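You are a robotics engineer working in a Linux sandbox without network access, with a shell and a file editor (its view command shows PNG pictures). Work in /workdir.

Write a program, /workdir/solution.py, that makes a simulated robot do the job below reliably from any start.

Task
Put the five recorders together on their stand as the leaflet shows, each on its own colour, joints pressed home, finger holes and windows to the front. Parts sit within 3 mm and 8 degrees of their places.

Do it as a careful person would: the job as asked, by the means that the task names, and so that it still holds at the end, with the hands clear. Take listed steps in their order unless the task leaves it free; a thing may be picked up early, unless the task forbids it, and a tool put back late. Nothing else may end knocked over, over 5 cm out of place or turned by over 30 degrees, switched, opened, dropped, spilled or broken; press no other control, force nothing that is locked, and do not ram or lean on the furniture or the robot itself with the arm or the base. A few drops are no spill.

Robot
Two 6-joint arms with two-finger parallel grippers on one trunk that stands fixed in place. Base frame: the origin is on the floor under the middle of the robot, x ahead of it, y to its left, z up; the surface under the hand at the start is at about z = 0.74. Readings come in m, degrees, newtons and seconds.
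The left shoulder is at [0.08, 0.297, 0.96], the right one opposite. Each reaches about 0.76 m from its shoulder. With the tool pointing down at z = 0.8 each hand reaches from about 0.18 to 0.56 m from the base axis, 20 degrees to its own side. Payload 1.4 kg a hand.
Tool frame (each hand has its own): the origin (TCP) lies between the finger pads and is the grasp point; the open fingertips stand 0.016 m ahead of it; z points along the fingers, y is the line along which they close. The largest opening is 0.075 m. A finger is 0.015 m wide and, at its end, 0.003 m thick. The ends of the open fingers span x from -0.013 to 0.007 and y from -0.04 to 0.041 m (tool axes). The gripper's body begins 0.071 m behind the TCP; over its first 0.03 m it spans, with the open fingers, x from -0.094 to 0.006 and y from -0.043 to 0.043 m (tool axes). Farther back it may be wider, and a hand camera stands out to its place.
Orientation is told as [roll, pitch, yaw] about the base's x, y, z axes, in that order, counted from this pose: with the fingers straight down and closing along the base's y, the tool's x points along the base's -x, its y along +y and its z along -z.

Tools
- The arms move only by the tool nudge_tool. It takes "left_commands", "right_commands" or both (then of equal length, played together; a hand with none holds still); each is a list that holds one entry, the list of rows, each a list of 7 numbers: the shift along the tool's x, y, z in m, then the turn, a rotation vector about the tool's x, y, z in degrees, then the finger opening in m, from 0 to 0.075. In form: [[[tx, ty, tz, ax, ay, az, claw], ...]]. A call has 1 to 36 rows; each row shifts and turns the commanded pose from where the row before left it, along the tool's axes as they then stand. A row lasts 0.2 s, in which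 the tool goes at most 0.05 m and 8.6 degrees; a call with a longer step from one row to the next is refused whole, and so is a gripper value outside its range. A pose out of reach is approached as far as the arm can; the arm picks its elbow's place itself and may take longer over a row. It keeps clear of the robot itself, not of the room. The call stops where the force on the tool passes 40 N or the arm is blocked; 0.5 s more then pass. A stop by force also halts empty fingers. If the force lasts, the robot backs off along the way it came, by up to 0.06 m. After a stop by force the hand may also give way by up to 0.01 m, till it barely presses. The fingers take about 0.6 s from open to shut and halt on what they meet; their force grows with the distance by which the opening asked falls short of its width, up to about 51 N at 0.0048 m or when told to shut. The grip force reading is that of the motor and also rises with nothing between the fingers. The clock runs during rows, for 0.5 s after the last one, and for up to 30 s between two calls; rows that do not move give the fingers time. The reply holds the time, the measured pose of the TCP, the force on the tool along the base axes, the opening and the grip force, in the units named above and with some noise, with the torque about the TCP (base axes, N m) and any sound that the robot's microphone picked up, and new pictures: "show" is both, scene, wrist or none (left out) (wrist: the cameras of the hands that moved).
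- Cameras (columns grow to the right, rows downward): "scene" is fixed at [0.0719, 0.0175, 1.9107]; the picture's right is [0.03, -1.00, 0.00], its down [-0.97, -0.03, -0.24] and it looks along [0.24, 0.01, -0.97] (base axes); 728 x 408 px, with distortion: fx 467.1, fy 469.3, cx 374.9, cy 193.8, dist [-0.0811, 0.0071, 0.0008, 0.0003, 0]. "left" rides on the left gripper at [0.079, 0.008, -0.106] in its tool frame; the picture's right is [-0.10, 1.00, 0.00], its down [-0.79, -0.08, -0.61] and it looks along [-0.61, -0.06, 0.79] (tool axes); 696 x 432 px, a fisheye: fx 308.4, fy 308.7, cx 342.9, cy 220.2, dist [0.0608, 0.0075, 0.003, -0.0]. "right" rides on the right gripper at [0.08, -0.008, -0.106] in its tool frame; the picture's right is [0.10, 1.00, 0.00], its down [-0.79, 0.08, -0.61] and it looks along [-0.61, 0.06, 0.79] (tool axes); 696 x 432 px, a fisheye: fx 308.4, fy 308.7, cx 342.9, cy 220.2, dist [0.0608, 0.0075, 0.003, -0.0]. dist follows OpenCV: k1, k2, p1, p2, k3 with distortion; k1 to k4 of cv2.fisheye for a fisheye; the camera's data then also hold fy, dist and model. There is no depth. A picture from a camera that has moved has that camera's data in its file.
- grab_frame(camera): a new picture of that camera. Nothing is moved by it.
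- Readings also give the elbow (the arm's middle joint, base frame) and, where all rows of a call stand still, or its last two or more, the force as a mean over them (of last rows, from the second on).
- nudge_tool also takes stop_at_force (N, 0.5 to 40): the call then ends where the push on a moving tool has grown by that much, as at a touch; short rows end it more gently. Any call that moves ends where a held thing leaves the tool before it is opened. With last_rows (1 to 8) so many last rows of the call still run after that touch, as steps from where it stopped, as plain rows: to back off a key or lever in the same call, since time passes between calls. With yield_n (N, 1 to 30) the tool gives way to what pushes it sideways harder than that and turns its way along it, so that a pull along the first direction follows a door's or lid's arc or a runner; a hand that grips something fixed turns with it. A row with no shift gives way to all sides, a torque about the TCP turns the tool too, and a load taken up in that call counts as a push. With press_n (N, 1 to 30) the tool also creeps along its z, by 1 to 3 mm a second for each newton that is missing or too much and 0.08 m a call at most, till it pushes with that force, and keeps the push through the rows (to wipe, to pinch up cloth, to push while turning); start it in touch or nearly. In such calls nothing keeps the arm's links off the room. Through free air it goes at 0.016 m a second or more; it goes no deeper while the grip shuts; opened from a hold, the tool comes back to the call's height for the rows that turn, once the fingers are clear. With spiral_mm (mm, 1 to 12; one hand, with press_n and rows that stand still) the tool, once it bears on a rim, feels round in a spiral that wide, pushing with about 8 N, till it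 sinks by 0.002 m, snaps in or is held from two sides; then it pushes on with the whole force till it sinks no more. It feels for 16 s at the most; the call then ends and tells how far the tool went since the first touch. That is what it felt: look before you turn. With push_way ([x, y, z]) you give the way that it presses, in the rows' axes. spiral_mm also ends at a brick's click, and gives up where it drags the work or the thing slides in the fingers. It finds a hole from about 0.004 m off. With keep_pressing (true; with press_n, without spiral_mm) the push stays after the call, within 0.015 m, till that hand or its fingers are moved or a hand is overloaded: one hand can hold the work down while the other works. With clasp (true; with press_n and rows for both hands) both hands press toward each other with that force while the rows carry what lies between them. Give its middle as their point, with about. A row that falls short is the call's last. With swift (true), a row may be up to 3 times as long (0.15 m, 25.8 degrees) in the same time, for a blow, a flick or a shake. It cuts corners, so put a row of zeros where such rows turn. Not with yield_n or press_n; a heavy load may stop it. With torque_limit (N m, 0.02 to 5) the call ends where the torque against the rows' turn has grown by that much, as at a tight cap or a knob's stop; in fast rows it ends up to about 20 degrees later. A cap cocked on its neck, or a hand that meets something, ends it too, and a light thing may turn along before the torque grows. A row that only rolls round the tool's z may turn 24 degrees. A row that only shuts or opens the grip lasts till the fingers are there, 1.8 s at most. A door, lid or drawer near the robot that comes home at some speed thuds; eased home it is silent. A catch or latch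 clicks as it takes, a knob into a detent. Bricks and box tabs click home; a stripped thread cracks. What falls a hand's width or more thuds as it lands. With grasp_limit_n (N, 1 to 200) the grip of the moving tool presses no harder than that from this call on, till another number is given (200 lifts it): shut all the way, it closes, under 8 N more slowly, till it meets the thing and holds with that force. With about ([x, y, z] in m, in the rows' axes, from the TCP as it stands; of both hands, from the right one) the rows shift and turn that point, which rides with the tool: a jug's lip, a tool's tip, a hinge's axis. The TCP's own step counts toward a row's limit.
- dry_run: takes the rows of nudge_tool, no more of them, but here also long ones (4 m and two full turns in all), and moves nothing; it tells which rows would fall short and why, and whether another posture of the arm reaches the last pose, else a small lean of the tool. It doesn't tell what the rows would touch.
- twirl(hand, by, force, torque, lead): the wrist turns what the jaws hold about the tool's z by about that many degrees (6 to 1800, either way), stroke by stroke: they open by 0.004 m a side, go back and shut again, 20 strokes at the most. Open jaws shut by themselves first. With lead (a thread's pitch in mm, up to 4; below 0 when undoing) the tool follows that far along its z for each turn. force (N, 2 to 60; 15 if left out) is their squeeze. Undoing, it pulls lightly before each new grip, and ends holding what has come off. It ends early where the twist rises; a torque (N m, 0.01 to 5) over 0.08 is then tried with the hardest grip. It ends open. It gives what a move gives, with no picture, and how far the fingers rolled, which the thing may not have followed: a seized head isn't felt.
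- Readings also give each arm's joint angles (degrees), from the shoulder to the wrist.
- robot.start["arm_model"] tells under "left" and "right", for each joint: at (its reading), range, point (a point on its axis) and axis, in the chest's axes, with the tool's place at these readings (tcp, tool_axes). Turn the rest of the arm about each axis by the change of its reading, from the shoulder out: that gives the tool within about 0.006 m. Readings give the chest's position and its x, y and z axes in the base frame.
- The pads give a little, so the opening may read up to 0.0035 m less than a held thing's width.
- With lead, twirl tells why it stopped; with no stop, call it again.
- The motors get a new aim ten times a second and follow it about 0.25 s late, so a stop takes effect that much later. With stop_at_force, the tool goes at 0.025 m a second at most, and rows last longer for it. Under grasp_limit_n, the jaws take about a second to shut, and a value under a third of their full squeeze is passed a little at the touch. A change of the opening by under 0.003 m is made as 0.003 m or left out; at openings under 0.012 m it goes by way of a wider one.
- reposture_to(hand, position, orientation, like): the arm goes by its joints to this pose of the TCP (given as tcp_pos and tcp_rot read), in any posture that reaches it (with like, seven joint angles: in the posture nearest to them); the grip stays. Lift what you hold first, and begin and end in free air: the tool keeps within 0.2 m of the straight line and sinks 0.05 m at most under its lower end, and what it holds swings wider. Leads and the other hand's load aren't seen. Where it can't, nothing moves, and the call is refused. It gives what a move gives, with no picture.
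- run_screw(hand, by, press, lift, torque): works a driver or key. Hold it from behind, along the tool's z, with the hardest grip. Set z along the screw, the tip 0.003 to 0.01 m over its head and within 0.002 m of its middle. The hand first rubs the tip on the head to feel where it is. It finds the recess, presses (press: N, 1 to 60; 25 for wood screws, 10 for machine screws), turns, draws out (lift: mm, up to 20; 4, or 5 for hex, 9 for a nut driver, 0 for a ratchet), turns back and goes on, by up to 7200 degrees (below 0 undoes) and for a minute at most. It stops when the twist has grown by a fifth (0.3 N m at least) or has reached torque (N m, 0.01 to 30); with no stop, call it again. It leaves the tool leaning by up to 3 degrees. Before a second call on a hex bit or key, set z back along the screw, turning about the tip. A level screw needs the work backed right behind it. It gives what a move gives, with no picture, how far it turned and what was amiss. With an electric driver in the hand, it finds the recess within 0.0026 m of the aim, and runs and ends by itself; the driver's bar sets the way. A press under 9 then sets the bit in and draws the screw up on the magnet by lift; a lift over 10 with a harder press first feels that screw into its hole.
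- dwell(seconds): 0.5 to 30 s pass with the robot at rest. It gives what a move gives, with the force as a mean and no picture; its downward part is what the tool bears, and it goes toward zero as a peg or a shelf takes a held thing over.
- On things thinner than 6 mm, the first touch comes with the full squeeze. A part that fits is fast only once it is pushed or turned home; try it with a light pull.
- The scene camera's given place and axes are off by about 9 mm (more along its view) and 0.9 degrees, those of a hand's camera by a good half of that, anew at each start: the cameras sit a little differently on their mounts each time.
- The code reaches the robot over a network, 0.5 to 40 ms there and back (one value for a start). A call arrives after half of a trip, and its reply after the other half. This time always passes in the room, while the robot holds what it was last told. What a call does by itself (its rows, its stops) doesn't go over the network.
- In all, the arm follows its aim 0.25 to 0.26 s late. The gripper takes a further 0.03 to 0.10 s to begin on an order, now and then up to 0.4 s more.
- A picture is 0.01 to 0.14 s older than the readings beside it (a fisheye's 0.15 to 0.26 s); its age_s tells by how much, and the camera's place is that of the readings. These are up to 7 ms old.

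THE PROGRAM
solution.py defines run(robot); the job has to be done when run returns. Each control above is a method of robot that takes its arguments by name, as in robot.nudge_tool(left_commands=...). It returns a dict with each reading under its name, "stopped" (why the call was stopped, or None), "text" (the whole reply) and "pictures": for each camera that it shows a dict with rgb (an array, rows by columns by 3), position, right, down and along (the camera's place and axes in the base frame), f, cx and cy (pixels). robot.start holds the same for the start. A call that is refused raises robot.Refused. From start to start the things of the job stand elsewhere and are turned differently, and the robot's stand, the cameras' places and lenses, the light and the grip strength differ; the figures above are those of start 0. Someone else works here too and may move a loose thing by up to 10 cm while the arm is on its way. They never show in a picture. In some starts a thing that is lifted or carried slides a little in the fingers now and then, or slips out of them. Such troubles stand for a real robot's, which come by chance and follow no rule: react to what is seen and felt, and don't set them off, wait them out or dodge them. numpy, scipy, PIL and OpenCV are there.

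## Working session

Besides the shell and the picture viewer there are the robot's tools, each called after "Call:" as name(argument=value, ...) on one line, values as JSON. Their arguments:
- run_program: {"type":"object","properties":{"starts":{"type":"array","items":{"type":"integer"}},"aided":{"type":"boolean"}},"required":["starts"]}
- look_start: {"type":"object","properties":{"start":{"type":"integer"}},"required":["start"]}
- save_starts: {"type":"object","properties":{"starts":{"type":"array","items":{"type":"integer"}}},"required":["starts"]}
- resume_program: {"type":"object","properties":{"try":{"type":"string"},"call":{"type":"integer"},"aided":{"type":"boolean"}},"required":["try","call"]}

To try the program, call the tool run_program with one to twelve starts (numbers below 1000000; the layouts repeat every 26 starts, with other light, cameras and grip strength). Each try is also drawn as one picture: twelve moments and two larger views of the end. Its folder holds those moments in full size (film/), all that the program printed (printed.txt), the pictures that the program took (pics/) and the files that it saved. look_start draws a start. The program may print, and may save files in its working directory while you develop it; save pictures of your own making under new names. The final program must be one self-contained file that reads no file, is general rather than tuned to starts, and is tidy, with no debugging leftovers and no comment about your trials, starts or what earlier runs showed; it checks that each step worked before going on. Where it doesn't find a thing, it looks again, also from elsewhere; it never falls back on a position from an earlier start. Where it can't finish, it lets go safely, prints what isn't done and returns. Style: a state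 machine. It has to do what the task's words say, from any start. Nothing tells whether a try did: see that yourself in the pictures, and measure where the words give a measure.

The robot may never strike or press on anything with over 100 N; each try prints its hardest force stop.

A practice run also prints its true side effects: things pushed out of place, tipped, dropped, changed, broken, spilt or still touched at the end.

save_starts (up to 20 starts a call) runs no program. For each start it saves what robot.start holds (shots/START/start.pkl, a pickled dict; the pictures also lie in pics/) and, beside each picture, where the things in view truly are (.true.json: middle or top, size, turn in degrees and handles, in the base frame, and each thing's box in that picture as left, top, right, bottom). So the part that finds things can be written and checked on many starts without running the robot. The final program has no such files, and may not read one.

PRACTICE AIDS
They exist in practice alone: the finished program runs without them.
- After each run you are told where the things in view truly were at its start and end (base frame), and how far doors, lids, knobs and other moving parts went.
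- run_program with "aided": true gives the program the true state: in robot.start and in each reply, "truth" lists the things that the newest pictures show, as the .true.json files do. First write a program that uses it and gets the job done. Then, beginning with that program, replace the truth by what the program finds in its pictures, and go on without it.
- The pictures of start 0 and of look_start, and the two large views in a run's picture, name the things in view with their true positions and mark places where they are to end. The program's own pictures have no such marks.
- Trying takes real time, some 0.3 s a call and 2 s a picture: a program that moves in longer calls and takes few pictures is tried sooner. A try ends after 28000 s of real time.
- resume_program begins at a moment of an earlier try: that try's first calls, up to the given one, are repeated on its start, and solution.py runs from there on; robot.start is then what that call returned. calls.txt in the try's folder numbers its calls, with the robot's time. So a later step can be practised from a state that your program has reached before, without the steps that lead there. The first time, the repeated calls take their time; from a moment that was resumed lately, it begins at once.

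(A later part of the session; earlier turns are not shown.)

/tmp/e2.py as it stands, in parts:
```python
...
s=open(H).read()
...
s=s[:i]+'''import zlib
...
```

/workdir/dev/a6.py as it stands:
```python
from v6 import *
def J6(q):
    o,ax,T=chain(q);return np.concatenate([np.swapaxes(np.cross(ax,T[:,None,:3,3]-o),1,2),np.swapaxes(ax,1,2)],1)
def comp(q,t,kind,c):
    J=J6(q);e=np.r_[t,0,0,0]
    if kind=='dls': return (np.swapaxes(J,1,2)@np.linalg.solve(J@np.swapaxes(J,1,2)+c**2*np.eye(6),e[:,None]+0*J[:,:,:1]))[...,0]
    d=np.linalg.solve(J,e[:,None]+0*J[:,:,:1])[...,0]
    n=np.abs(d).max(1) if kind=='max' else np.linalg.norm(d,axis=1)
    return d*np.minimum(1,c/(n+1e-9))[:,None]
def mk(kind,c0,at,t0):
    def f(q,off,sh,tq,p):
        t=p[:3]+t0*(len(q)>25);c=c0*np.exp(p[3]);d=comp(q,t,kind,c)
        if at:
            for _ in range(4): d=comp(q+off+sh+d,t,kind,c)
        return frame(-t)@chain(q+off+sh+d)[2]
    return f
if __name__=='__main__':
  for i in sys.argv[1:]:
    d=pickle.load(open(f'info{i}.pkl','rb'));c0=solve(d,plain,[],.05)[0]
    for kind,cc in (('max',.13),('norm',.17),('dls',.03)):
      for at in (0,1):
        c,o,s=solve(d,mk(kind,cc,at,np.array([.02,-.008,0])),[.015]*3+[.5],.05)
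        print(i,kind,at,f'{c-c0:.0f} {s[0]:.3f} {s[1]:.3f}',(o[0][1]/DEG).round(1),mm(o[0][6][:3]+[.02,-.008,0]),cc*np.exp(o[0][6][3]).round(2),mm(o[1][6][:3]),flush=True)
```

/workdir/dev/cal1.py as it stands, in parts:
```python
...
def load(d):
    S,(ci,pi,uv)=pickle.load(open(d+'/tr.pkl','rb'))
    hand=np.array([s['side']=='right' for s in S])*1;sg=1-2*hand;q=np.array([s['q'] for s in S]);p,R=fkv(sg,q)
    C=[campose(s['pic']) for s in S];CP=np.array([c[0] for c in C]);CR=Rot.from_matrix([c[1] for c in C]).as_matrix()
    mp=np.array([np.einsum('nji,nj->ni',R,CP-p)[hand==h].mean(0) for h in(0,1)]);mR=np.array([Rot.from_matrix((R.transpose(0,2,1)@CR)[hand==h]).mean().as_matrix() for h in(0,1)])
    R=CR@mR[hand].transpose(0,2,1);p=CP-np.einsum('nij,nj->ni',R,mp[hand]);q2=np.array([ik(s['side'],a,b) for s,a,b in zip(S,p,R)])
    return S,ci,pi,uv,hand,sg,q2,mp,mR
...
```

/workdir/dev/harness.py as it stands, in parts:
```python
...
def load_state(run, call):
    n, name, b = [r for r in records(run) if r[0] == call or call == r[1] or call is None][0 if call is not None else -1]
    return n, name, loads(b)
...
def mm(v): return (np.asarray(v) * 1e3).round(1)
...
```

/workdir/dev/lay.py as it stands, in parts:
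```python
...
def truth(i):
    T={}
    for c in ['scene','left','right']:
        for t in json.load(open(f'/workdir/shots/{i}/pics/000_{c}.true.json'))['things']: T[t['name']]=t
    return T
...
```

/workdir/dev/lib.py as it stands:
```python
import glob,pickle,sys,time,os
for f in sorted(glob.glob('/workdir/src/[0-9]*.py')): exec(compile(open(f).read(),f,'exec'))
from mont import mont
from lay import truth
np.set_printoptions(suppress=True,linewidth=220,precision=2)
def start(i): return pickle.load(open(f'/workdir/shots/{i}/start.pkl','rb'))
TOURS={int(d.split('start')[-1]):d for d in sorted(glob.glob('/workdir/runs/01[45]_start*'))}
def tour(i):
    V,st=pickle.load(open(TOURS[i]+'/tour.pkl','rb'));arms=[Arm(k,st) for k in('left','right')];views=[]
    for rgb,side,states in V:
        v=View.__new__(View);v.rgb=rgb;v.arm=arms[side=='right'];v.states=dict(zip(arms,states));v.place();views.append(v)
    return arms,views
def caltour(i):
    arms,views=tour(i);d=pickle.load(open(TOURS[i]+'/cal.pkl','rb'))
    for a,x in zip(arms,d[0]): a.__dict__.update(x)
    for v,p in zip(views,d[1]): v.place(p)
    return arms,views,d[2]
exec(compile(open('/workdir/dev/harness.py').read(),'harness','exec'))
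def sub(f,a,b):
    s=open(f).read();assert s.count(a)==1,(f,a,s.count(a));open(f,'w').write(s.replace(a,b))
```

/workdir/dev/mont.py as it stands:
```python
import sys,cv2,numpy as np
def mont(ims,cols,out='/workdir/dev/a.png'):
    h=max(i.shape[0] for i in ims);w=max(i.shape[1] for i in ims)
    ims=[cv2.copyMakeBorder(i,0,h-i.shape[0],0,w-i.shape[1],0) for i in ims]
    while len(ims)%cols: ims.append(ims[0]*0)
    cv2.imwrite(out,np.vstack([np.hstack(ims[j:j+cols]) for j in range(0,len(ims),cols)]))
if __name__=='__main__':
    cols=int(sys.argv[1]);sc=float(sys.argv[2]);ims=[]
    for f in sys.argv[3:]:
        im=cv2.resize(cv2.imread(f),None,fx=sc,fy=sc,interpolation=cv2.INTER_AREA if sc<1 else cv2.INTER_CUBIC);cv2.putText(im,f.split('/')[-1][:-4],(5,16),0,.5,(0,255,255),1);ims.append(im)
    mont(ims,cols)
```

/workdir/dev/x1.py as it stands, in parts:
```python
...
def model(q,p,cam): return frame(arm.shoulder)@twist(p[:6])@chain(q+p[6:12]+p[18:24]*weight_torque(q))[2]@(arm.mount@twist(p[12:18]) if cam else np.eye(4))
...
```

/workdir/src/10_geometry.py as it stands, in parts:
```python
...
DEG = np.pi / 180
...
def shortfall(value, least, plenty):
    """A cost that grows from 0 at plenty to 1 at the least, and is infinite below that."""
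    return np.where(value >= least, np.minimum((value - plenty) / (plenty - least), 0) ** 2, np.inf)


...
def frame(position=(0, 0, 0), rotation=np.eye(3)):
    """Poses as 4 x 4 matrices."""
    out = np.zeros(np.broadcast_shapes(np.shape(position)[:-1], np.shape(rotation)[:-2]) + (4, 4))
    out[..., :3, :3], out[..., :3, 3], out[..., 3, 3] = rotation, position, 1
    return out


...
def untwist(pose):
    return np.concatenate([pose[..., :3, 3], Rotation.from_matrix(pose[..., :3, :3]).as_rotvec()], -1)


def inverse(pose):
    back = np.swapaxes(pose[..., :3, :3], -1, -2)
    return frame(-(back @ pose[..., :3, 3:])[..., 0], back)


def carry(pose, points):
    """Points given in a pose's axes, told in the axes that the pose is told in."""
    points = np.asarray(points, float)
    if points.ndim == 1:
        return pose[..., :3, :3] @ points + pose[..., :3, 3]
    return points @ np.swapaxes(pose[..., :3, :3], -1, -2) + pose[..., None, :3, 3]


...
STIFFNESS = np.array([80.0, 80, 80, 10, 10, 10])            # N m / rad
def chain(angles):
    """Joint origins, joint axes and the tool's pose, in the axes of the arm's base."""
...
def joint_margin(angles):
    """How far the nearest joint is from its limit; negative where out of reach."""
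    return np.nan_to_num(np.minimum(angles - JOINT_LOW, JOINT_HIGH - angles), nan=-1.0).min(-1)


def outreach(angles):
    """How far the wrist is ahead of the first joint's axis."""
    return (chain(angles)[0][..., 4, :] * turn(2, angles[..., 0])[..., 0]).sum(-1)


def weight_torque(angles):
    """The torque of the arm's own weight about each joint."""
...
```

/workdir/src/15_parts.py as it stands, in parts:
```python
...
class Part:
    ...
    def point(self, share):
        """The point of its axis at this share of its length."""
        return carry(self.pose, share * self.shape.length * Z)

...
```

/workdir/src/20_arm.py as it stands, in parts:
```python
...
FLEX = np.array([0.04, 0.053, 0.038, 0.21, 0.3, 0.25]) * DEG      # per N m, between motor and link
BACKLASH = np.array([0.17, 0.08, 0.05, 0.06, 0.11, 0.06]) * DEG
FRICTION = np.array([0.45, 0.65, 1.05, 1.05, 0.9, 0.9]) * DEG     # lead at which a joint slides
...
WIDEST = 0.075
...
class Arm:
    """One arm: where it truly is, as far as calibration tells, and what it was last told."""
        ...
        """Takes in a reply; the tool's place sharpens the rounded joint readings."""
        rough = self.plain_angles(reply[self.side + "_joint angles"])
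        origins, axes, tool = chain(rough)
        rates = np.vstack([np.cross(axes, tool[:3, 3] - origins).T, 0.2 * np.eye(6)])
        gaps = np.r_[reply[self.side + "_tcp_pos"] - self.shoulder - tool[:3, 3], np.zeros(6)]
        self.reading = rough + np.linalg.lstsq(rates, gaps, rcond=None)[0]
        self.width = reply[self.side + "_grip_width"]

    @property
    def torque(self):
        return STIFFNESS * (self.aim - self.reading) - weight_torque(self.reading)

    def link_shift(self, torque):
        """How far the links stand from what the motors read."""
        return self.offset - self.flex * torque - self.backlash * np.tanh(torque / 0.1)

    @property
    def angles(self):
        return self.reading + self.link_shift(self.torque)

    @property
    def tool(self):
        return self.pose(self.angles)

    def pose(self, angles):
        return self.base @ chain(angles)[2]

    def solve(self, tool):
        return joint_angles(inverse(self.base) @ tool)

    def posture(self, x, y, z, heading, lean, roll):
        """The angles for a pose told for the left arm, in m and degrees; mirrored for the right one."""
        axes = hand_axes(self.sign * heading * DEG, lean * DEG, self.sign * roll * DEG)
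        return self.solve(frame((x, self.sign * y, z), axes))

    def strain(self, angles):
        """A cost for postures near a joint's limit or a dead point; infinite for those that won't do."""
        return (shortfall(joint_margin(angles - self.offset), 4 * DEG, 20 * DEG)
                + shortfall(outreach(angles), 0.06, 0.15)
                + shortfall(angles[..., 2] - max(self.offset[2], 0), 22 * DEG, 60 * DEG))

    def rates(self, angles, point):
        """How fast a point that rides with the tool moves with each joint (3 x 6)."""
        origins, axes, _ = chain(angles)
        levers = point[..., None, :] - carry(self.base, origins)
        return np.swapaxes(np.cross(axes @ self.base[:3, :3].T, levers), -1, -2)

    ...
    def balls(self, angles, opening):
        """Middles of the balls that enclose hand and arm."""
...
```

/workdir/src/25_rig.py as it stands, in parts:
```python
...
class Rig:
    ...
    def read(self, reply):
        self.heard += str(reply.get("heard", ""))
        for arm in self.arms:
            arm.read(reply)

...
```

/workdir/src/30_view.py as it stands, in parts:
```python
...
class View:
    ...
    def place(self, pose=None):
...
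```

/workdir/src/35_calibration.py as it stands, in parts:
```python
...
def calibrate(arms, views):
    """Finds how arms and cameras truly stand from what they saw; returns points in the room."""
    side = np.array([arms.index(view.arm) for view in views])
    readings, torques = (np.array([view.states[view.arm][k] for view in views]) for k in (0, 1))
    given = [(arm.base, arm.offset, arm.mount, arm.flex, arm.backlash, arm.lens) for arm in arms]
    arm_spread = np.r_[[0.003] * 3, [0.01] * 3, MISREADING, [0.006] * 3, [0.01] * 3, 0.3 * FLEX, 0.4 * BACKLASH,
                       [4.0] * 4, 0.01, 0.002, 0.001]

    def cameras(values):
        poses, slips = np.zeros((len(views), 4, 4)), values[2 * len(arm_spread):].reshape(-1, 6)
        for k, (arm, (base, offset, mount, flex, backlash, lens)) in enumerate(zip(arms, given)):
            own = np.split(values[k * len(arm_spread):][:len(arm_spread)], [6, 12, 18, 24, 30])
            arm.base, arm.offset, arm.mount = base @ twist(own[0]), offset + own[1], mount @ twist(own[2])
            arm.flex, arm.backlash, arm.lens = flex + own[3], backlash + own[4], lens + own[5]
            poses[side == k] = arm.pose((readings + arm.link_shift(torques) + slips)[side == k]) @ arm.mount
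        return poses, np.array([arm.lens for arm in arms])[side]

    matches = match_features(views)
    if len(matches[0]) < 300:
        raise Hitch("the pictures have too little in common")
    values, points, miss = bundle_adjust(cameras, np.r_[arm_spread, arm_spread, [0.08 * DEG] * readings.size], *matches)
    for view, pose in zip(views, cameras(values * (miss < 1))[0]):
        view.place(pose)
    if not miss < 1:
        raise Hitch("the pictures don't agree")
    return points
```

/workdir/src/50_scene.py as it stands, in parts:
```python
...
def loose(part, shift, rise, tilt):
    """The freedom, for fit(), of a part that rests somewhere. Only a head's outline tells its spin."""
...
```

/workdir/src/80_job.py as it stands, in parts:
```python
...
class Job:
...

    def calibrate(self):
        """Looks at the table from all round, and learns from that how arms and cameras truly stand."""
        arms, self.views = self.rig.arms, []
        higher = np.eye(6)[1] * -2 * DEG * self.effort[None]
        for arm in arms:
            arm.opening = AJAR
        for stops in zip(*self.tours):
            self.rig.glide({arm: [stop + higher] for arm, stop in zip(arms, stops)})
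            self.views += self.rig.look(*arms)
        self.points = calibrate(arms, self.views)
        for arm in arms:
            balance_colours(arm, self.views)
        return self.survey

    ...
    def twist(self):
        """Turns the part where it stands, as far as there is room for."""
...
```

```bash
cd /workdir/dev; cat > a7.py <<'E'
from a6 import *
def solve2(d,model,sp,x0,slip=.03,its=8):
    sp=np.r_[[.004]*3,[.01]*3,[.05]*6,[.006]*3,[.01]*3,.3*FLEX,.4*BACKLASH,[4.]*4,.01,.002,.001,sp];m=len(sp);S=np.r_[sp,sp,[slip*DEG]*d['R'].size];side=d['side']
    def f(v,ks=(0,1)):
        P=d['P'].copy();L=d['L'].copy();sl=v[2*m:].reshape(-1,6)
        for k in ks:
            o=np.split(v[k*m:][:m],[6,12,18,24,30,37]);s=side==k;tq=d['TQ'][s]
            P[s]=frame((.06,.3-.6*k,.96))@twist(o[0])@model(d['R'][s]+sl[s],o[1],-(FLEX+o[3])*tq-(BACKLASH+o[4])*np.tanh(tq/.1),tq,o[6]+x0[k])@d['mount'][k]@twist(o[2]);L[s]=d['lens'][k]+o[5]
        return np.hstack([untwist(inverse(d['P'])@P),L-d['L']]).ravel()
    def cost(v): r=f(v);return r@d['H']@r+2*r@d['g']+((v/S)**2).sum()
    v=np.zeros(len(S))
    for it in range(its):
        r=f(v);J=np.zeros((len(r),len(v)));rk=[f(v,[k]) for k in(0,1)]
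        for j in range(2*m):
            e=np.zeros(len(v));e[j]=1e-6;J[:,j]=(f(v+e,[j//m])-rk[j//m])/1e-6
        for j in range(6):
            e=np.zeros(len(v));e[2*m+j::6]=1e-6;c=((f(v+e)-r)/1e-6).reshape(-1,13)
            for n in range(len(c)): J[13*n:13*n+13,2*m+6*n+j]=c[n]
        N=J.T@d['H']@J+np.diag(S**-2.);st=-np.linalg.solve(N+np.diag(S**-2.)*(30 if it<2 else 5),J.T@(d['H']@r+d['g'])+v/S**2)
        pred=(r+J@st)@d['H']@(r+J@st)+2*(r+J@st)@d['g']+(((v+st)/S)**2).sum();v=v+st
    return pred,[np.split(v[k*m:][:m],[6,12,18,24,30,37]) for k in(0,1)],[v[2*m:].reshape(-1,6)[side==k]/DEG for k in(0,1)]
def step(q,e,lam,cap,norm):
    J=J6(q);d=(np.swapaxes(J,1,2)@np.linalg.solve(J@np.swapaxes(J,1,2)+lam**2*np.eye(6),e[...,None]))[...,0]
    n=np.linalg.norm(d,norm,axis=1);return d*np.minimum(1,cap/(n+1e-9))[:,None]
def gen(q,off,sh,tq,p):
    t,cap,lam,a1,a2,piv=p[:3],*p[3:];d=0*q
    for _ in range(4):
        at=q+a1*(off+sh)+a2*d;e=np.zeros((len(q),6));e[:,:3]=t-piv*J6(at)[:,:3]@off;d=step(at,e,lam,cap,np.inf)
    return frame(-t)@chain(q+off+sh+d)[2]
if __name__=='__main__':
  for i in sys.argv[1:]:
    d=pickle.load(open(f'info{i}.pkl','rb'));c0=solve2(d,plain,[],[[],[]],its=4)[0]
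    T={'X50':[[.02,-.007,0],[.003,-.005,0]],'X42':[[.02,-.003,0],[.016,0,0]]}[i]
    for name,sp,x in (('base',[.02,1e-6,1e-4,1e-4,1e-4],[.14,0,0,0,0]),('at',[.02,.005,.5,.5,1e-4],[.14,.003,.5,.4,0]),('piv',[.02,.005,.5,.5,.5],[.14,.003,.5,.4,0])):
        x0=[np.r_[t,x] for t in T];c,o,s=solve2(d,gen,[.01]*3+sp,x0)
        print(i,name,f'{c-c0:.0f} {s[0].std():.3f} {s[1].std():.3f}',(o[0][1]/DEG).round(1),*[mm(o[k][6]+x0[k]).round() for k in(0,1)],flush=True)
    ns=np.array(d['ns'])[d['side']==0];w=np.argsort(-np.linalg.norm(s[0],axis=1))[:6]
    for k in w: print(ns[k],(d['R'][d['side']==0][k]/DEG).round(),s[0][k])
E
export OMP_NUM_THREADS=1; (timeout 570 python a7.py X50 > o1 2>&1 &  timeout 570 python a7.py X42 > o2 2>&1; wait); cat o1 o2
```

```text
X50 base -8549 0.063 0.016 [ 0.2  0.2  0.3  4.6 -1.9 -0.7] [ 20.  -7.  -2. 144.  -0.   0.  -0.  -0.] [  5.   3.  -9. 140.  -0.   0.  -0.  -0.]
X50 at -8647 0.061 0.016 [ 0.5 -0.1  0.3  4.6 -1.9 -0.7] [ 20.  -8.  -2. 143.   1. 556.  64.  -0.] [ -1.   1.  -3. 140.   3. 488. 374.  -0.]
X50 piv -8664 0.061 0.016 [ 0.3 -0.   0.3  4.6 -1.9 -1. ] [ 20.  -8.  -2. 143.   1. 532. 102. -24.] [  1.   1.  -4. 140.   3. 464. 347. -31.]
509 [  6.  77.  33.  72.  36. -79.] [ 0.3  0.1  0.1  0.  -0.1 -0.1]
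689 [  5.  72.  37.  70.  26. -82.] [ 0.3  0.1  0.1  0.  -0.1 -0.1]
0 [ -6.  32.  37.  59.  57. -25.] [ 0.2  0.1  0.1  0.  -0.2 -0.1]
721 [  6.  75.  36.  70.  36. -79.] [ 0.3  0.1  0.  -0.  -0.  -0.1]
696 [-19.  43.  51.  49. -10.  75.] [ 0.2  0.1 -0.  -0.1  0.  -0.1]
505 [  7.  73.  41.  67.  36. -79.] [ 0.2  0.1  0.1  0.  -0.1 -0. ]
X42 base -1882 0.039 0.026 [ 0.4  0.1  0.2  5.7 -0.1 -1.8] [ 18.  -2.  -1. 116.   0.   0.  -0.  -0.] [ 16.   1.   4. 186.   0.   0.  -0.  -0.]
X42 at -1915 0.039 0.025 [ 0.3 -0.   0.3  5.7 -0.1 -1.8] [ 18.  -2.  -1. 115.   4. 145. -87.   0.] [  15.    1.    4.  168.    3.  131. -210.   -0.]
X42 piv -1918 0.039 0.025 [ 0.4 -0.   0.3  5.7 -0.1 -1.8] [ 18.  -2.  -1. 115.   4. 144. -90.   2.] [  15.    1.    5.  171.    3.  121. -165.  -24.]
0 [ -6.  32.  37.  59.  57. -26.] [ 0.3  0.1  0.1  0.1 -0.1 -0.2]
0 [-22.  34.  45.  77. -20. -48.] [ 0.2  0.   0.  -0.  -0.  -0.1]
0 [49.  4. 95. 74.  7. 18.] [-0.1 -0.  -0.  -0.  -0.   0.1]
0 [-74. -33. 130.  65. -48. -76.] [ 0.1  0.   0.   0.   0.1 -0.1]
0 [49. 43. 45. 77. 49. 73.] [-0.  -0.   0.   0.   0.1 -0.1]
0 [-13. -46. 129.  71.  18.  53.] [-0.1  0.   0.   0.   0.1  0. ]
```

```bash
cd /workdir/dev; cat > a8.py <<'E'
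from a7 import *
def gen(norm):
  def f(q,off,sh,tq,p):
    t,w,(cap,lam,a1,a2),u=p[:3],p[3:6],p[6:10],p[10:];d=0*q
    for _ in range(3):
        at=q+a1*(off+sh)+a2*d;T=chain(at)[2];e=np.zeros((len(q),6));e[:,:3]=t+np.cross(w,T[:,:3,3])+T[:,:3,:3]@u[:3];e[:,3:]=w+T[:,:3,:3]@u[3:];d=step(at,e,lam,cap,norm)
    return inverse(twist(p[:6]))@chain(q+off+sh+d)[2]@inverse(twist(u))
  return f
if __name__=='__main__':
  for i in sys.argv[1:]:
    d=pickle.load(open(f'info{i}.pkl','rb'));c0=solve2(d,plain,[],[[],[]],its=4)[0]
    T={'X50':[[.02,-.007,0],[.003,-.005,0]],'X42':[[.02,-.003,0],[.016,0,0]]}[i]
    for name,norm,su in (('max',np.inf,[1e-5]*6),('two',2,[1e-5]*6),('maxu',np.inf,[.01]*3+[.02]*3)):
        x0=[np.r_[t,0,0,0,.14 if norm>2 else .17,.003,.5,.1,[0]*6] for t in T];c,o,s=solve2(d,gen(norm),[.01]*3+[.02]*3+[.02,.005,.5,.5]+su,x0)
        print(i,name,f'{c-c0:.0f} {s[0].std():.3f} {s[1].std():.3f}',(o[0][1]/DEG).round(1),*[mm(o[k][6]+x0[k]).round().astype(int) for k in(0,1)],flush=True)
        ns=np.array(d['ns'])[d['side']==0];w=np.argsort(-np.linalg.norm(s[0],axis=1))[:4]
        if name=='max':
          for k in w: print(ns[k],(d['R'][d['side']==0][k]/DEG).round(),(s[0][k]*100).round())
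E
export OMP_NUM_THREADS=1; (timeout 570 python a8.py X50 > o1 2>&1 &  timeout 570 python a8.py X42 > o2 2>&1; wait); cat o1 o2
```

```text
X50 max -10372 0.022 0.016 [ 0.4 -0.1  0.4  4.7 -2.  -0.6] [ 22  -3  -3   1 -12 -22 150   4  27 -90   0   0   0   0   0   0] [  9   0  -5 -16  -4   0 140   4 382 -35   0   0   0   0   0   0]
0 [59. -8. 96. 59. 16. 24.] [  1.   2.   4.   1. -12.   7.]
0 [-62. -40. 131.  52. -19.  -5.] [ 2.  4.  3.  5. -9.  6.]
696 [-19.  43.  51.  49. -10.  75.] [ 4. -3. -1.  1.  4. -8.]
423 [-51.  36.  76.  65. -71. -92.] [-3. -1.  1.  3. -7.  3.]
X50 two -10311 0.024 0.016 [ 0.4 -0.1  0.4  4.7 -2.  -0.6] [ 22  -3  -2   2 -12 -22 182   3  82 -92   0   0   0   0   0   0] [  9   0  -5 -16  -5   0 170   4 386 -34   0   0   0   0   0   0]
X50 maxu -10389 0.022 0.015 [ 0.4 -0.1  0.4  4.7 -2.  -0.6] [ 22  -3  -2   1 -11 -20 150   4  20 -76   1   0   0   1   2   4] [  8  -1  -4  -6   5   0 140   3 254 120   4   3   2  10   5  -1]
X42 max -2280 0.028 0.024 [ 0.3 -0.1  0.3  5.7 -0.2 -1.8] [  21    0   -3    4  -13  -15  126    2  105 -153    0    0    0    0    0    0] [  16    1    1   -2  -11    4  152    3  -80 -343    0    0    0    0    0    0]
0 [49.  4. 95. 74.  7. 18.] [-14.  -1.  -1.  -3.  -3.  12.]
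0 [49. 43. 45. 77. 49. 73.] [ 1. -2.  1.  5. 11. -6.]
527 [-50.  14.  80.  40. -22. -25.] [ 1. -2.  2. -0. 10. -8.]
0 [-13. -46. 129.  71.  18.  53.] [-7.  3.  4.  4.  8.  2.]
X42 two -2243 0.029 0.024 [ 0.3 -0.1  0.3  5.7 -0.2 -1.8] [ 21   0  -1   5 -12 -15 178   3 171 -72   0   0   0   0   0   0] [  16    1    2   -2  -10    3  189    2  -89 -379    0    0    0    0    0    0]
X42 maxu -2305 0.027 0.023 [ 0.3 -0.1  0.3  5.7 -0.2 -1.8] [  20    1   -3    0  -14  -16  118    2   66 -223    1    0    1   -5    1    2] [  16    0    1   -4  -14    1  149    3   -4 -285    1    2    2   -2    4    9]
```

```bash
cd /workdir
rm -rf runs/038*/pics runs/038*/film; cd dev; cat > a9.py <<'E'
import a7
from a7 import *
exec(open('a7.py').read().split('def step')[0].replace('[.004]*3,[.01]*3,[.05]*6','[.0002]*3,[.0003]*3,[.05]*6').replace("P[s]=frame(","P[s]=twist(v[m-6:m]+G0)@frame("))
def gen(q,off,sh,tq,p):
    t,w,(cap,lam,a1,a3,rw)=p[:3],p[3:6],p[6:11]
    at=q+a1*(off+sh)+a3*(tq+weight_torque(q))/STIFFNESS;T=chain(at)[2];e=np.zeros((len(q),6));e[:,:3]=t+np.cross(w,T[:,:3,3]);e[:,3:]=w
    W=np.r_[1,1,1,[np.exp(rw)]*3];J=J6(at)*W[:,None];d=(np.swapaxes(J,1,2)@np.linalg.solve(J@np.swapaxes(J,1,2)+lam**2*np.eye(6),(e*W)[...,None]))[...,0]
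    return chain(q+off+sh+d*np.minimum(1,cap/(np.abs(d).max(1)+1e-9))[:,None])[2]
for i in sys.argv[1:]:
    d=pickle.load(open(f'info{i}.pkl','rb'))
    T,G0={'X50':([[22,-3,-3,1,-12,-22],[9,0,-2,0,-4,0]],[-.016,.003,0,0,0,.02]),'X42':([[25,0,-3,4,-13,-15],[20,1,1,-2,-11,4]],[-.022,0,0,0,0,.01])}[i];c0=None
    for name,sp,x in (('fixed0',[1e-6]*5,[.15,0.0001,0,0,0]),('lam',[1e-6,.004,1e-6,1e-6,1e-6],[.15,.003,0,0,0]),('all',[.02,.004,.5,.5,.5],[.15,.003,0,0.3,0])):
        x0=[np.r_[np.array(t)/1e3,x,[0]*6] for t in T];c,o,s=solve2(d,gen,[.01]*3+[.02]*3+sp+[.03]*6,x0,its=10);c0=c0 or c
        print(i,name,f'{c-c0:.0f} {s[0].std():.3f} {s[1].std():.3f}',*[mm(o[k][6]+x0[k]).round().astype(int)[:11] for k in(0,1)],mm(o[0][6][11:]+G0),flush=True)
    for k in(0,1): print((o[k][1]/DEG).round(2),((o[k][3]+FLEX)/DEG*1e3).round(),((o[k][4]+BACKLASH)/DEG).round(2),(s[k].std(0)*1e3).round())
E
export OMP_NUM_THREADS=1; (timeout 570 python a9.py X50 > o1 2>&1 &  timeout 570 python a9.py X42 > o2 2>&1; wait); cat o1 o2
```

```text
X50 fixed0 0 0.023 0.016 [ 22  -3  -3   1 -12 -22 150   0   0   0   0] [  9   3  -6  -2 -12   1 150   0   0   0   0] [ -1.9  29.7 -73.2 -43.   26.4  23.2]
X50 lam -1 0.023 0.016 [ 22  -3  -3   1 -12 -22 150   4   0   0   0] [  9   2  -5  -2 -12   1 150   3   0   0   0] [ -2.4  29.2 -72.9 -43.   26.7  23.4]
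X50 all -161 0.017 0.016 [ 21  -2  -3   1 -12 -22 145   8  67 898  10] [  4  -2  -1  -3 -14  -1 150   3 188 542  -4] [ 35.4  30.6 -29.6  -8.3   5.9   8.1]
[ 0.3 -0.1  0.4  4.7 -2.  -0.6] [ 38.  44.  30. 281. 319. 240.] [0.2 0.1 0.1 0.1 0.1 0.1] [19. 16. 14. 14. 17. 21.]
[-0.3  0.4 -0.1  1.4 -0.3  3.6] [ 43.  42.  21. 229. 308. 218.] [0.1 0.  0.1 0.1 0.1 0.1] [20. 10. 12. 11. 23. 17.]
X42 fixed0 0 0.029 0.026 [ 24   0  -4   3 -15 -18 150   0   0   0   0] [ 18   1  -3   2 -17   5 150   0   0   0   0] [-3.3 17.5 14.9 22.7  5.1 12.5]
X42 lam -1 0.029 0.025 [ 24   0  -4   3 -15 -18 150   4   0   0   0] [ 19   1  -3   2 -17   5 150   5   0   0   0] [-4.6 16.2 13.4 21.9  3.  13.3]
X42 all -248 0.022 0.021 [  23    0   -5    3  -15  -17  142    8  132  907 -122] [ 18   2   0   1 -16   5 174   4 203 760  25] [18.1 24.1 34.5 23.2 17.2  5.6]
[ 1.   0.   0.2  5.7 -0.2 -1.8] [ 42.  44.  25. 283. 317. 309.] [0.2 0.  0.1 0.1 0.1 0.1] [31. 18. 16. 16. 19. 26.]
[-0.6  0.3  0.3  3.8 -1.4 -2.2] [ 40.  37.  15. 218. 301. 222.] [0.1 0.  0.1 0.1 0.1 0. ] [33. 14. 14. 13. 20. 26.]
```

```bash
cd /workdir; rm -rf dev/src_good2; cp -r src dev/src_good2; grep -n "\.offset\|link_shift\|\.torque\|\.states\|\.base\b\|\.reading" src/*.py | cut -c1-170; cat src/55_room.py
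```

```text
src/20_arm.py:44:        self.base = frame(self.shoulder)
src/20_arm.py:45:        self.offset, self.flex, self.backlash = np.zeros(6), FLEX, BACKLASH
src/20_arm.py:68:        self.reading = rough + np.linalg.lstsq(rates, gaps, rcond=None)[0]
src/20_arm.py:73:        return STIFFNESS * (self.aim - self.reading) - weight_torque(self.reading)
src/20_arm.py:75:    def link_shift(self, torque):
src/20_arm.py:77:        return self.offset - self.flex * torque - self.backlash * np.tanh(torque / 0.1)
src/20_arm.py:81:        return self.reading + self.link_shift(self.torque)
src/20_arm.py:88:        return self.base @ chain(angles)[2]
src/20_arm.py:91:        return joint_angles(inverse(self.base) @ tool)
src/20_arm.py:100:        return (shortfall(joint_margin(angles - self.offset), 4 * DEG, 20 * DEG)
src/20_arm.py:102:                + shortfall(angles[..., 2] - max(self.offset[2], 0), 22 * DEG, 60 * DEG))
src/20_arm.py:107:        levers = point[..., None, :] - carry(self.base, origins)
src/20_arm.py:108:        return np.swapaxes(np.cross(axes @ self.base[:3, :3].T, levers), -1, -2)
src/20_arm.py:129:        return carry(self.base, np.concatenate([hand] + limbs, -2))
src/20_arm.py:137:        return angles - self.link_shift(STIFFNESS * lead - weight_torque(angles)) + lead
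src/20_arm.py:143:        way = np.clip((self.aim - self.reading - middle) / (self.lead(at, 1) - middle), -0.7, 0.7)
src/20_arm.py:158:        surprise = np.clip(self.aim - self.reading - self.lead(self.angles, way), -0.6 * DEG, 0.6 * DEG)
src/25_rig.py:46:        arm.aim = np.clip(arm.reading, JOINT_LOW + DEG, JOINT_HIGH - DEG)
src/25_rig.py:98:        if joint_margin(path - arm.offset).min() < 1.5 * DEG:
src/30_view.py:44:        self.states = {each: (each.reading, each.torque, each.width) for each in arms}
src/30_view.py:48:        angles = {arm: reading + arm.link_shift(torque) for arm, (reading, torque, _) in self.states.items()}
src/30_view.py:56:        for arm, (_, _, width) in self.states.items():
src/35_calibration.py:94:    readings, torques = (np.array([view.states[view.arm][k] for view in views]) for k in (0, 1))
src/35_calibration.py:95:    given = [(arm.base, arm.offset, arm.mount, arm.flex, arm.backlash, arm.lens) for arm in arms]
src/35_calibration.py:103:            arm.base, arm.offset, arm.mount = base @ twist(own[0]), offset + own[1], mount @ twist(own[2])
src/35_calibration.py:105:            poses[side == k] = arm.pose((readings + arm.link_shift(torques) + slips)[side == k]) @ arm.mount
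src/55_room.py:82:            vias = vias[(joint_margin(vias - self.arm.offset) > 4 * DEG) & (vias[:, 2] > 20 * DEG)]
src/60_plan.py:113:        balls = carry(frame(arm.shoulder) @ inverse(arm.base), arm.balls(arm.solve(tools) - arm.offset, WIDEST))
src/70_pilot.py:21:        within_reach = joint_margin(angles - arm.offset) > 2 * DEG
src/80_job.py:72:                arm.base = motion @ arm.base
src/80_job.py:183:        return shift > 0.008 or turned > 14 * DEG or joint_margin(angles - arm.offset).min() < 3 * DEG
src/80_job.py:402:        free = (gaps >= min(gaps[0], 0)) & (joint_margin(angles - arm.offset) > 2 * DEG)


# ---------------------------------------------------------------- free space

AMPLE = 0.035                                                     # gaps beyond this are not measured
BERTH = 0.022                                                     # gap kept on the way
WARINESS = 0.02                                                   # more gap, kept from the other arm
COARSE = (ARM_GROUPS > 1) | (np.arange(len(ARM_GROUPS)) % 5 == 0)  # enough balls for a rough look


class Room:
    """The free space round one arm, with what it holds and with the other arm if that is given."""

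    def __init__(self, scene, arm, rival=None, without=(), to_come=(), wariness=WARINESS):
        self.arm, self.scene = arm, scene
        self.solids = [*scene.fixtures.values(), *to_come] + [
            part.solid for part in scene.known if part.holder is not arm and part not in without]
        self.load, self.radii = np.zeros((0, 3)), ARM_RADII
        for part in scene.known:
            if part.holder is arm and part not in without:
                heights = np.linspace(0.008, part.shape.length - 0.008, 9)
                self.load = carry(part.place, np.outer(heights, Z))
                self.radii = np.r_[ARM_RADII, part.shape.radius_at(heights) + 0.002]
        self.rival = rival and np.column_stack([rival.balls(rival.angles, rival.width), ARM_RADII])[COARSE]
        self.wariness = wariness
        self.column = Solid(frame(arm.shoulder - 0.04 * Z), 0.08 * Z, 0.05)

    def balls(self, angles, opening):
        return np.concatenate([self.arm.balls(angles, opening), carry(self.arm.pose(angles), self.load)], -2)

    def gaps(self, balls):
        """The free gap round each ball, for each of several postures."""
        gaps = np.full(balls.shape[:2], AMPLE)
        radii, low, high = np.broadcast_to(self.radii, gaps.shape), balls.min((0, 1)), balls.max((0, 1))
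        reach = AMPLE + self.radii.max()
        for solid in self.solids:
            if solid.near(np.clip(solid.pose[:3, 3], low, high), reach):
                near = solid.near(balls, reach)
                gaps[near] = np.minimum(gaps[near], solid.distance(balls[near]) - radii[near])
        if self.rival is not None:
            to_rival = (cdist(self.rival[:, :3], balls.reshape(-1, 3)) - self.rival[:, 3:]).min(0)
            gaps = np.minimum(gaps, to_rival.reshape(gaps.shape) - radii - self.wariness)
        outer = np.r_[np.flatnonzero(COARSE & np.isin(ARM_GROUPS, (0, 1, 4))), len(ARM_RADII):gaps.shape[1]]
        to_arm = np.linalg.norm(balls[:, outer, None] - balls[:, None, np.flatnonzero(ARM_GROUPS == 7)], axis=-1)
        to_self = np.minimum(to_arm.min(-1) - ARM_RADII[-1], self.column.distance(balls[:, outer]))
        gaps[:, outer] = np.minimum(gaps[:, outer], to_self - self.radii[outer])
        return gaps

    def cost(self, angles, opening, least, plenty):
        """What speaks against each of these postures, given the least and an ample gap for each ball."""
        cost = self.arm.strain(angles)
        able = np.isfinite(cost)
        if able.any():
            balls = self.balls(angles[able], np.broadcast_to(opening, able.shape)[able, None, None])
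            cost[able] += shortfall(self.gaps(balls), least, plenty).max(-1)
        return cost

    def route(self, goal, opening):
        """Joint angles by way of which the arm gets to a posture, if need be back along its trail; or None."""
        ends = np.array([self.arm.angles, goal])
        end_balls = self.balls(ends, opening)
        end_gaps = self.gaps(end_balls)

        def travel(a, b):
            return (np.abs(a - b) * [0.55, 0.55, 0.45, 0.25, 0.2, 0.1]).sum(-1)

        def clear(postures, berth):
            balls = self.balls(postures, opening)
            eased = end_gaps[:, None] - 0.002 + 10 * berth * np.linalg.norm(balls - end_balls[:, None], axis=-1)
            return (self.gaps(balls) >= np.minimum(eased.min(0), berth)).all()

        def free(a, b, berth):
            way = np.linspace(a, b, int(travel(a, b) / 0.02) + 3)
            return outreach(way).min() > 0.04 and clear(way[::-5], berth) and clear(way, berth)

        def branches(node, berth):
            lifts = DICE.normal([0, 0, 1], [0.4, 0.4, 0], (8, 3)) * DICE.uniform(0, 0.45, (8, 1)) ** 2
            backs = DICE.normal([0, 0, -0.02, 0, 0, 0], [0, 0, 0.03, 0.12, 0.12, 0.12], (8, 6))
            swings = DICE.normal([0, -0.3, 0, 0, 0, 0], [0.3, 0.25, 0.35, 0.35, 0.3, 0.3], (8, 6))
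            lifted = self.arm.solve(frame(lifts) @ self.arm.pose(node) @ twist(backs))
            vias = DICE.permutation([*lifted, *node + swings])
            vias = vias[(joint_margin(vias - self.arm.offset) > 4 * DEG) & (vias[:, 2] > 20 * DEG)]
            return [via for via in vias[:4] if free(node, via, berth)]

        # Two trees of paths, one from each end, grow till they meet; the gap kept shrinks if that takes long.
        if free(*ends, BERTH):
            return [goal]
        trees = [[[end]] for end in ends]
        for side, berth in zip(itertools.cycle((0, 1)), BERTH * np.minimum(np.linspace(1.25, 0.4, 240), 1)):
            path = trees[side][int(len(trees[side]) * DICE.random() ** 2)]
            for via in branches(path[-1], berth):
                trees[side].append(path + [via])
                rest = min(trees[1 - side], key=lambda other: travel(via, other[-1]) + 0.4 * other[-1][1])
                if free(via, rest[-1], berth):
                    way, route = (path + [via] + rest[::-1])[::1 - 2 * side], []
                    while len(way) > 1:
                        way = way[next(i for i in range(len(way) - 1, 0, -1) if i == 1 or free(way[0], way[i], berth)):]
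                        route.append(way[0])
                    return route
        way = [ends[0], *self.arm.trail, goal]
        return way[1:] if all(free(a, b, BERTH / 4) for a, b in zip(way, way[1:])) else None

    def vantages(self, points, distance, appeal, others):
        """Postures from which the camera sees these points, best first; appeal rates the ways from them to the eye."""
        arm, middle, count = self.arm, points.mean(0), 9000
        ways = (turn(2, DICE.uniform(-np.pi, np.pi, count)) @ turn(1, -DICE.uniform(0, 1.2, count) ** 2))[..., 0]
        ranges = distance * np.exp(DICE.uniform(-0.1, 0.7, count))
        across = unit(np.cross(ways, DICE.normal([0, 0, -0.8], 1, (count, 3))))
        aside = twist(DICE.uniform([0, 0, 0, -0.45, -0.5, 0], [0, 0, 0, -0.15, 0.5, 0], (count, 6)))
        cameras = frame(middle + ways * ranges[:, None], np.stack([across, np.cross(across, ways), -ways], -1)) @ aside
        angles = arm.solve(cameras @ inverse(arm.mount))
        cost = 2 * np.log(ranges / distance) - appeal(ways) + 0.05 * np.abs(angles - arm.angles).sum(1)
        cost += 2 * np.maximum(-arm.sign * angles[:, 0] - 30 * DEG, 0)
        best = np.argsort(cost + arm.strain(angles))[:400]
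        angles, cameras = angles[best], cameras[best]
        cost = cost[best] + self.cost(angles, AJAR, BERTH, AMPLE)
        column, row = np.moveaxis(fisheye(carry(inverse(cameras), points), arm.lens) - arm.lens[2:4], -1, 0)
        seen = (np.abs(row) < 200) & (np.hypot(row, column) < 300) & (row < 1.1 * np.abs(column) - 75)
        rays = cameras[:, None, :3, 3] - points
        beads = [(*part.point(share), part.solid.radius) for part in others for share in np.arange(0.1, 1, 0.2)]
        for *spot, radius in [*self.rival, *beads]:
            share = np.clip(((spot - points) * rays).sum(-1) / (rays ** 2).sum(-1), 0, 1)
            seen &= np.linalg.norm(points + share[..., None] * rays - spot, axis=-1) > radius + 0.004
        for solid in self.scene.fixtures.values():
            seen &= (solid.distance(points + np.geomspace(0.06, 0.9, 8)[:, None, None, None] * rays) > 0).all(0)
        cost += 5 * (1 - seen.mean(1))
        return [(cost[i], arm, angles[i]) for i in np.argsort(cost)[:4] if np.isfinite(cost[i])]
```

```bash
cd /workdir/dev; cat ed.py; python - <<'E'
from ed import *
sub('20',"""BACKLASH = np""","""SKEW_LIMIT = 8.3 * DEG                                            # most that a joint turns to make up for them
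BACKLASH = np""")
s=open('../src/20_arm.py').read().split('\n'); i=[k for k,l in enumerate(s) if l.startswith('SKEW_LIMIT')][0]; s[i-1],s[i]=s[i],s[i-1]; open('../src/20_arm.py','w').write('\n'.join(s))
sub('20',"self.offset, self.flex, self.backlash = np.zeros(6), FLEX, BACKLASH","self.offset, self.skew, self.flex, self.backlash = np.zeros(6), np.zeros(6), FLEX, BACKLASH")
sub('20','''    @property
    def torque(self):
        return STIFFNESS * (self.aim - self.reading) - weight_torque(self.reading)

    def link_shift(self, torque):
        """How far the links stand from what the motors read."""
        return self.offset - self.flex * torque - self.backlash * np.tanh(torque / 0.1)

    @property
    def angles(self):
        return self.reading + self.link_shift(self.torque)
''','''    def misreading(self, aim):
        """How far the motors stand from their readings: by zero errors, and by what moves the tool through a skew."""
        origins, axes, _ = chain(aim)
        screws = np.concatenate([np.cross(origins, axes), axes], -1)
        more = np.linalg.solve(screws @ np.swapaxes(screws, -1, -2) + 5e-5 * np.eye(6), screws @ self.skew[:, None])
        return self.offset + more[..., 0] / np.maximum(np.abs(more).max(-2) / SKEW_LIMIT, 1)

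    def reading_at(self, motors, rounds=5):
        reading = motors - self.offset
        for _ in range(rounds):
            reading = motors - self.misreading(reading)
        return reading

    def give(self, angles, lead):
        """How far the links lag behind the motors."""
        torque = STIFFNESS * lead - weight_torque(angles)
        return self.flex * torque + self.backlash * np.tanh(torque / 0.1)

    def true_angles(self, reading, aim):
        motors = reading + self.misreading(aim)
        return motors - self.give(motors, aim - reading)

    @property
    def angles(self):
        return self.true_angles(self.reading, self.aim)
''')
sub('20','''    def strain(self, angles):
        """A cost for postures near a joint's limit or a dead point; infinite for those that won't do."""
        return (shortfall(joint_margin(angles - self.offset), 4 * DEG, 20 * DEG)
                + shortfall(outreach(angles), 0.06, 0.15)
                + shortfall(angles[..., 2] - max(self.offset[2], 0), 22 * DEG, 60 * DEG))
''','''    def margin(self, angles):
        return joint_margin(self.reading_at(angles))

    def strain(self, angles):
        """A cost for postures near a joint's limit or a dead point; infinite for those that won't do."""
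        reading = self.reading_at(angles, 1)
        return (shortfall(np.minimum(joint_margin(reading), joint_margin(angles) + 2 * DEG), 4 * DEG, 20 * DEG)
                + shortfall(outreach(reading), 0.06, 0.15)
                + shortfall(np.minimum(reading, angles)[..., 2], 22 * DEG, 60 * DEG))
''')
sub('20',"return angles - self.link_shift(STIFFNESS * lead - weight_torque(angles)) + lead","return self.reading_at(angles + self.give(angles, lead) + lead)")
sub('25',"joint_margin(path - arm.offset)","arm.margin(np.array(path))")
sub('30',"(each.reading, each.torque, each.width)","(each.reading, each.aim, each.width)")
sub('30',"reading + arm.link_shift(torque) for arm, (reading, torque, _)","arm.true_angles(reading, aim) for arm, (reading, aim, _)")
sub('55',"joint_margin(vias - self.arm.offset)","self.arm.margin(vias)")
sub('60',"arm.balls(arm.solve(tools) - arm.offset, WIDEST))","arm.balls(arm.reading_at(arm.solve(tools)), WIDEST))")
sub('70',"joint_margin(angles - arm.offset)","arm.margin(angles)")
sub('80',"joint_margin(angles - arm.offset).min()","arm.margin(angles).min()")
sub('80',"joint_margin(angles - arm.offset)","arm.margin(angles)")
sub('35','''    readings, torques = (np''','''    readings, aims = (np''')
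sub('35','''    given = [(arm.base, arm.offset, arm.mount, arm.flex, arm.backlash, arm.lens) for arm in arms]
    arm_spread = np.r_[[0.003] * 3, [0.01] * 3,''','''    given = [(arm.offset, arm.mount, arm.flex, arm.backlash, arm.lens) for arm in arms]
    arm_spread = np.r_[[0.005] * 3, [0.012] * 3,''')
sub('35',"(arm, (base, offset, mount,","(arm, (offset, mount,")
sub('35','''            arm.base, arm.offset, arm.mount = base @ twist(own[0]), offset + own[1], mount @ twist(own[2])
''','''            arm.offset, arm.mount = offset + own[1], mount @ twist(own[2])
            arm.skew = likely_skew(arm) @ arm.offset + own[0]
''')
sub('35',"arm.pose((readings + arm.link_shift(torques) + slips)[side == k])","arm.pose((arm.true_angles(readings, aims) + slips)[side == k])")
sub('35','''def calibrate(''','''def likely_skew(arm):
    angles = arm.posture(0.36, 0.2, 0.85, 0, 0, 0)
    return np.vstack([-arm.rates(angles, arm.pose(angles)[:3, 3]), np.zeros((3, 6))])


def calibrate(''')
sub('35',"[0.08 * DEG] * readings.size","[0.04 * DEG] * readings.size")
E
cat > b1.py <<'E'
# recalibrate logged tours with the present model; gauge from the parts' truth
import lib
from lib import *
def old_tour(r):
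    job=load_state(r,'survey')[2]; j0=load_state(r,'calibrate')[2]; arms=j0.rig.arms
    for a in arms: a.skew=np.zeros(6)
    P=np.array([v.pose for v in job.views]); new=hasattr(job.rig.arms[0],'skew')
    for v in job.views:
        v.states={a:(q,t if new else q+(t+weight_torque(q))/STIFFNESS,w) for a,(q,t,w) in zip(arms,v.states.values())}; v.arm=arms[v.arm.side=='right']; v.place()
    return job,arms,P
def matches(r,views):
    f=f'cache/{r}.pkl'; os.makedirs('cache',exist_ok=True)
    if not os.path.exists(f): pickle.dump(MF(views),open(f,'wb'))
    return pickle.load(open(f,'rb'))
MF,BA=lib.match_features,lib.bundle_adjust; K={}
def ba(*a): K['r']=BA(*a); return K['r']
lib.bundle_adjust=ba
def rigid(A,B):
    R=Rotation.align_vectors(B-B.mean(0),A-A.mean(0))[0].as_matrix(); return frame(B.mean(0)-R@A.mean(0),R)
RUNS={int(d.split('start')[1])%26:os.path.basename(d) for d in sorted(glob.glob('/workdir/runs/03[678]_*'))}
if __name__=='__main__':
  cv2.setNumThreads(1)
  for l in sorted(RUNS)[int(sys.argv[1])::2]:
    r=RUNS[l]; job,arms,P=old_tour(r); lib.match_features=lambda v:matches(r,v); calibrate(arms,job.views)
    js=load_state(r,'select')[2]; T=truth(l); T=T if isinstance(T,dict) else {t['name']:t for t in T}
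    pr=np.array([(p.point(.5),t['centre']) for p in js.scene.pieces if p.place is not None and (t:=T.get(f'{p.colour} recorder {p.kind}') or T.get(str(p)))])
    W=rigid(pr[:,0],pr[:,1])@js.rig.arms[0].base@inverse(job.rig.arms[0].base)@rigid(np.array([v.eye for v in job.views]),P[:,:3,3])
    sl=K['r'][0][-6*len(P):].reshape(-1,6)/DEG
    pickle.dump((l,W,[(a.offset,a.skew,a.flex,a.backlash,a.shoulder) for a in arms],sl),open(f'cache/r{l}.pkl','wb'))
    print(l,f'{K["r"][2]:.2f} {sl[::2].std():.3f} {sl[1::2].std():.3f}',mm(carry(W,np.array([.45,0,.8]))-[.45,0,.8]).round(),mm(untwist(W)[3:]).round(),flush=True)
E
export OMP_NUM_THREADS=1; (timeout 575 python b1.py 0 > o1 2>&1 &  timeout 575 python b1.py 1 > o2 2>&1; wait); cat o1 o2
```

```text
import glob
def sub(f,a,b):
    f=glob.glob(f'/workdir/src/{f}*')[0] if f[0].isdigit() else f
    s=open(f).read();assert s.count(a)==1,(f,a,s.count(a));open(f,'w').write(s.replace(a,b))
def between(f,a,b,new):
    f=glob.glob(f'/workdir/src/{f}*')[0];s=open(f).read();i=s.index(a);j=s.index(b,i) if b else len(s);open(f,'w').write(s[:i]+new+s[j:])
0 0.21 0.019 0.018 [7. 2. 3.] [  2. -18.   2.]
2 0.21 0.030 0.024 [13. -8. -6.] [ -6. -15. -16.]
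6 0.22 0.045 0.030 [  2.   7. -16.] [-14.   1.  27.]
8 0.22 0.020 0.026 [5. 8. 5.] [  4. -13.   5.]
10 0.22 0.019 0.028 [ -2.  -3. -10.] [-0. -1. -9.]
12 0.24 0.021 0.024 [ 2.  5. -6.] [ 7. -9.  0.]
14 0.22 0.019 0.021 [4. 1. 1.] [  0. -12.   1.]
16 0.21 0.027 0.023 [ 2.  1. -0.] [-0. -4.  1.]
18 0.23 0.018 0.019 [ 4.  1. -2.] [ 1. -2.  2.]
20 0.23 0.017 0.020 [4. 1. 1.] [  2. -10.   1.]
22 0.24 0.017 0.024 [4. 1. 1.] [-1. -8. -2.]
24 0.22 0.016 0.018 [ 2.  2. -1.] [ 1. -1.  3.]
1 0.22 0.022 0.020 [ 6. -6. -5.] [-3. -7. -8.]
3 0.20 0.027 0.021 [ 8. -2. 11.] [  4. -17.  -9.]
7 0.22 0.022 0.017 [ 2. -1. -0.] [-1. -2. -2.]
9 0.23 0.019 0.020 [4. 0. 2.] [  0. -10.  -0.]
11 0.20 0.028 0.018 [ 8. -7.  7.] [  4.  -5. -18.]
13 0.20 0.020 0.019 [ 6. -2.  2.] [ -2. -10.  -2.]
15 0.21 0.019 0.019 [ 3. -0. -2.] [ 1. -7. -2.]
17 0.20 0.026 0.025 [ 4. -1. -2.] [ 2. -2.  0.]
19 0.21 0.023 0.024 [ 2.  4. -9.] [-7. -4. 13.]
21 0.22 0.020 0.020 [6. 8. 9.] [  1. -11.  16.]
23 0.21 0.019 0.015 [ 7. -2.  0.] [  3. -11.  -7.]
25 0.21 0.019 0.016 [4. 0. 1.] [  1. -12.   1.]
```

```bash
cd /workdir/dev; cat > b2.py <<'E'
from lib import *
np.set_printoptions(precision=1)
O,S,SG,FL,BL=[],[],[],[],[]
for f in glob.glob('cache/r[0-9]*.pkl'):
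    l,W,A,sl=pickle.load(open(f,'rb'))
    for sg,(off,sk,fl,bl,sh) in zip((1,-1),A):
        s=untwist(frame(-sh)@W@frame(sh)@twist(sk)); s[5]+=off[0]
        O.append(np.r_[off[1:]/DEG,1]);S.append(s*1e3);SG.append(sg);FL.append(fl/DEG);BL.append(bl/DEG)
O,S,SG=map(np.array,(O,S,SG))
m=np.ones_like(O);m[:,3]=m[:,4]=SG;ms=np.ones_like(S);ms[:,[1,3,5]]=SG[:,None]
C=np.linalg.lstsq(O*m,S*ms,rcond=None)[0];print(C);print('resid',(O*m@C-S*ms).std(0),'raw',S.std(0),'off sd',O.std(0),O.mean(0))
print(np.mean(FL,0).round(3)*1e3,np.std(FL,0)*1e3,np.mean(BL,0)*100,np.std(BL,0)*100)
st=start(0);a=Arm('left',st)
for lean,yr,xr in ((0,(0,.4),(.25,.5)),(0,(.1,.5),(.25,.5)),(15,(0,.4),(.25,.5)),(30,(0,.4),(.25,.5)),(0,(-.1,.3),(.25,.5)),(0,(.1,.3),(.3,.5))):
    Q=np.array([a.posture(x,y,z,0,lean,0) for x in np.linspace(*xr,3) for y in np.linspace(*yr,3) for z in (.78,.95)]);Q=Q[np.isfinite(Q).all(1)]
    p=chain(Q)[2][:,:3,3];J=a.rates(Q,p+a.shoulder);B=np.concatenate([np.broadcast_to(np.eye(3),(len(p),3,3)),np.cross(p[:,None],np.eye(3))],2).reshape(-1,6)
    E=np.concatenate([J[...,1:]*DEG,-J@a.give(Q,0)[...,None]],2).reshape(-1,6);M=-np.linalg.lstsq(B,E,rcond=None)[0].T*1e3
    print(lean,yr,np.sqrt(((O*m@M-S*ms)**2).mean(0)))
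    if lean==0 and yr==(0,.4): print(M)
E
python b2.py
```

```text
[[  0.2  -0.1  -0.2   0.1 -16.8  -0.1]
 [  4.6   0.4   1.1   0.1  -7.8  -0.5]
 [  4.   -0.1  -0.7   0.4  -0.    0.1]
 [  0.    1.2   0.2   1.2   0.7   4.7]
 [  0.   -0.7  -0.   -0.    0.    0.1]
 [  0.5  -0.3  -1.3  -0.5 -11.8  -0.3]]
resid [0.3 0.9 0.9 1.4 2.2 2.1] raw [8.5 2.7 1.8 2.4 5.  7.4] off sd [0.3 0.3 2.1 1.6 2.1 0. ] [0.2 0.1 0.7 0.  0.1 1. ]
[ 39.  43.  29. 198. 290. 242.] [ 2.8  3.5  4.6 21.5 37.3 17.5] [15.8  6.8  5.1  5.7 11.3  5.7] [1.1 2.  0.1 0.8 1.8 0.8]
0 (0, 0.4) [0.7 1.6 1.6 5.4 2.9 4.1]
[[  0.    0.2   0.8  -4.5 -15.2  -0.2]
 [  4.4  -0.3   1.2  -1.4  -6.8  -2.3]
 [  3.8  -0.5  -0.7   0.   -0.   -1.1]
 [  0.1   0.7  -0.1   1.3  -0.1   6.1]
 [ -0.   -0.8   0.   -0.   -0.   -0. ]
 [  0.6   0.1  -0.3  -4.2 -13.6  -0.2]]
0 (0.1, 0.5) [0.8 1.2 1.6 1.6 3.4 3.1]
15 (0, 0.4) [0.9 1.6 3.  6.3 2.9 4.3]
30 (0, 0.4) [1.5 1.7 4.8 7.  3.  4.8]
0 (-0.1, 0.3) [ 0.7  2.4  1.4 10.2  2.6  4.6]
0 (0.1, 0.3) [0.6 2.2 1.1 5.6 3.9 2.5]
```

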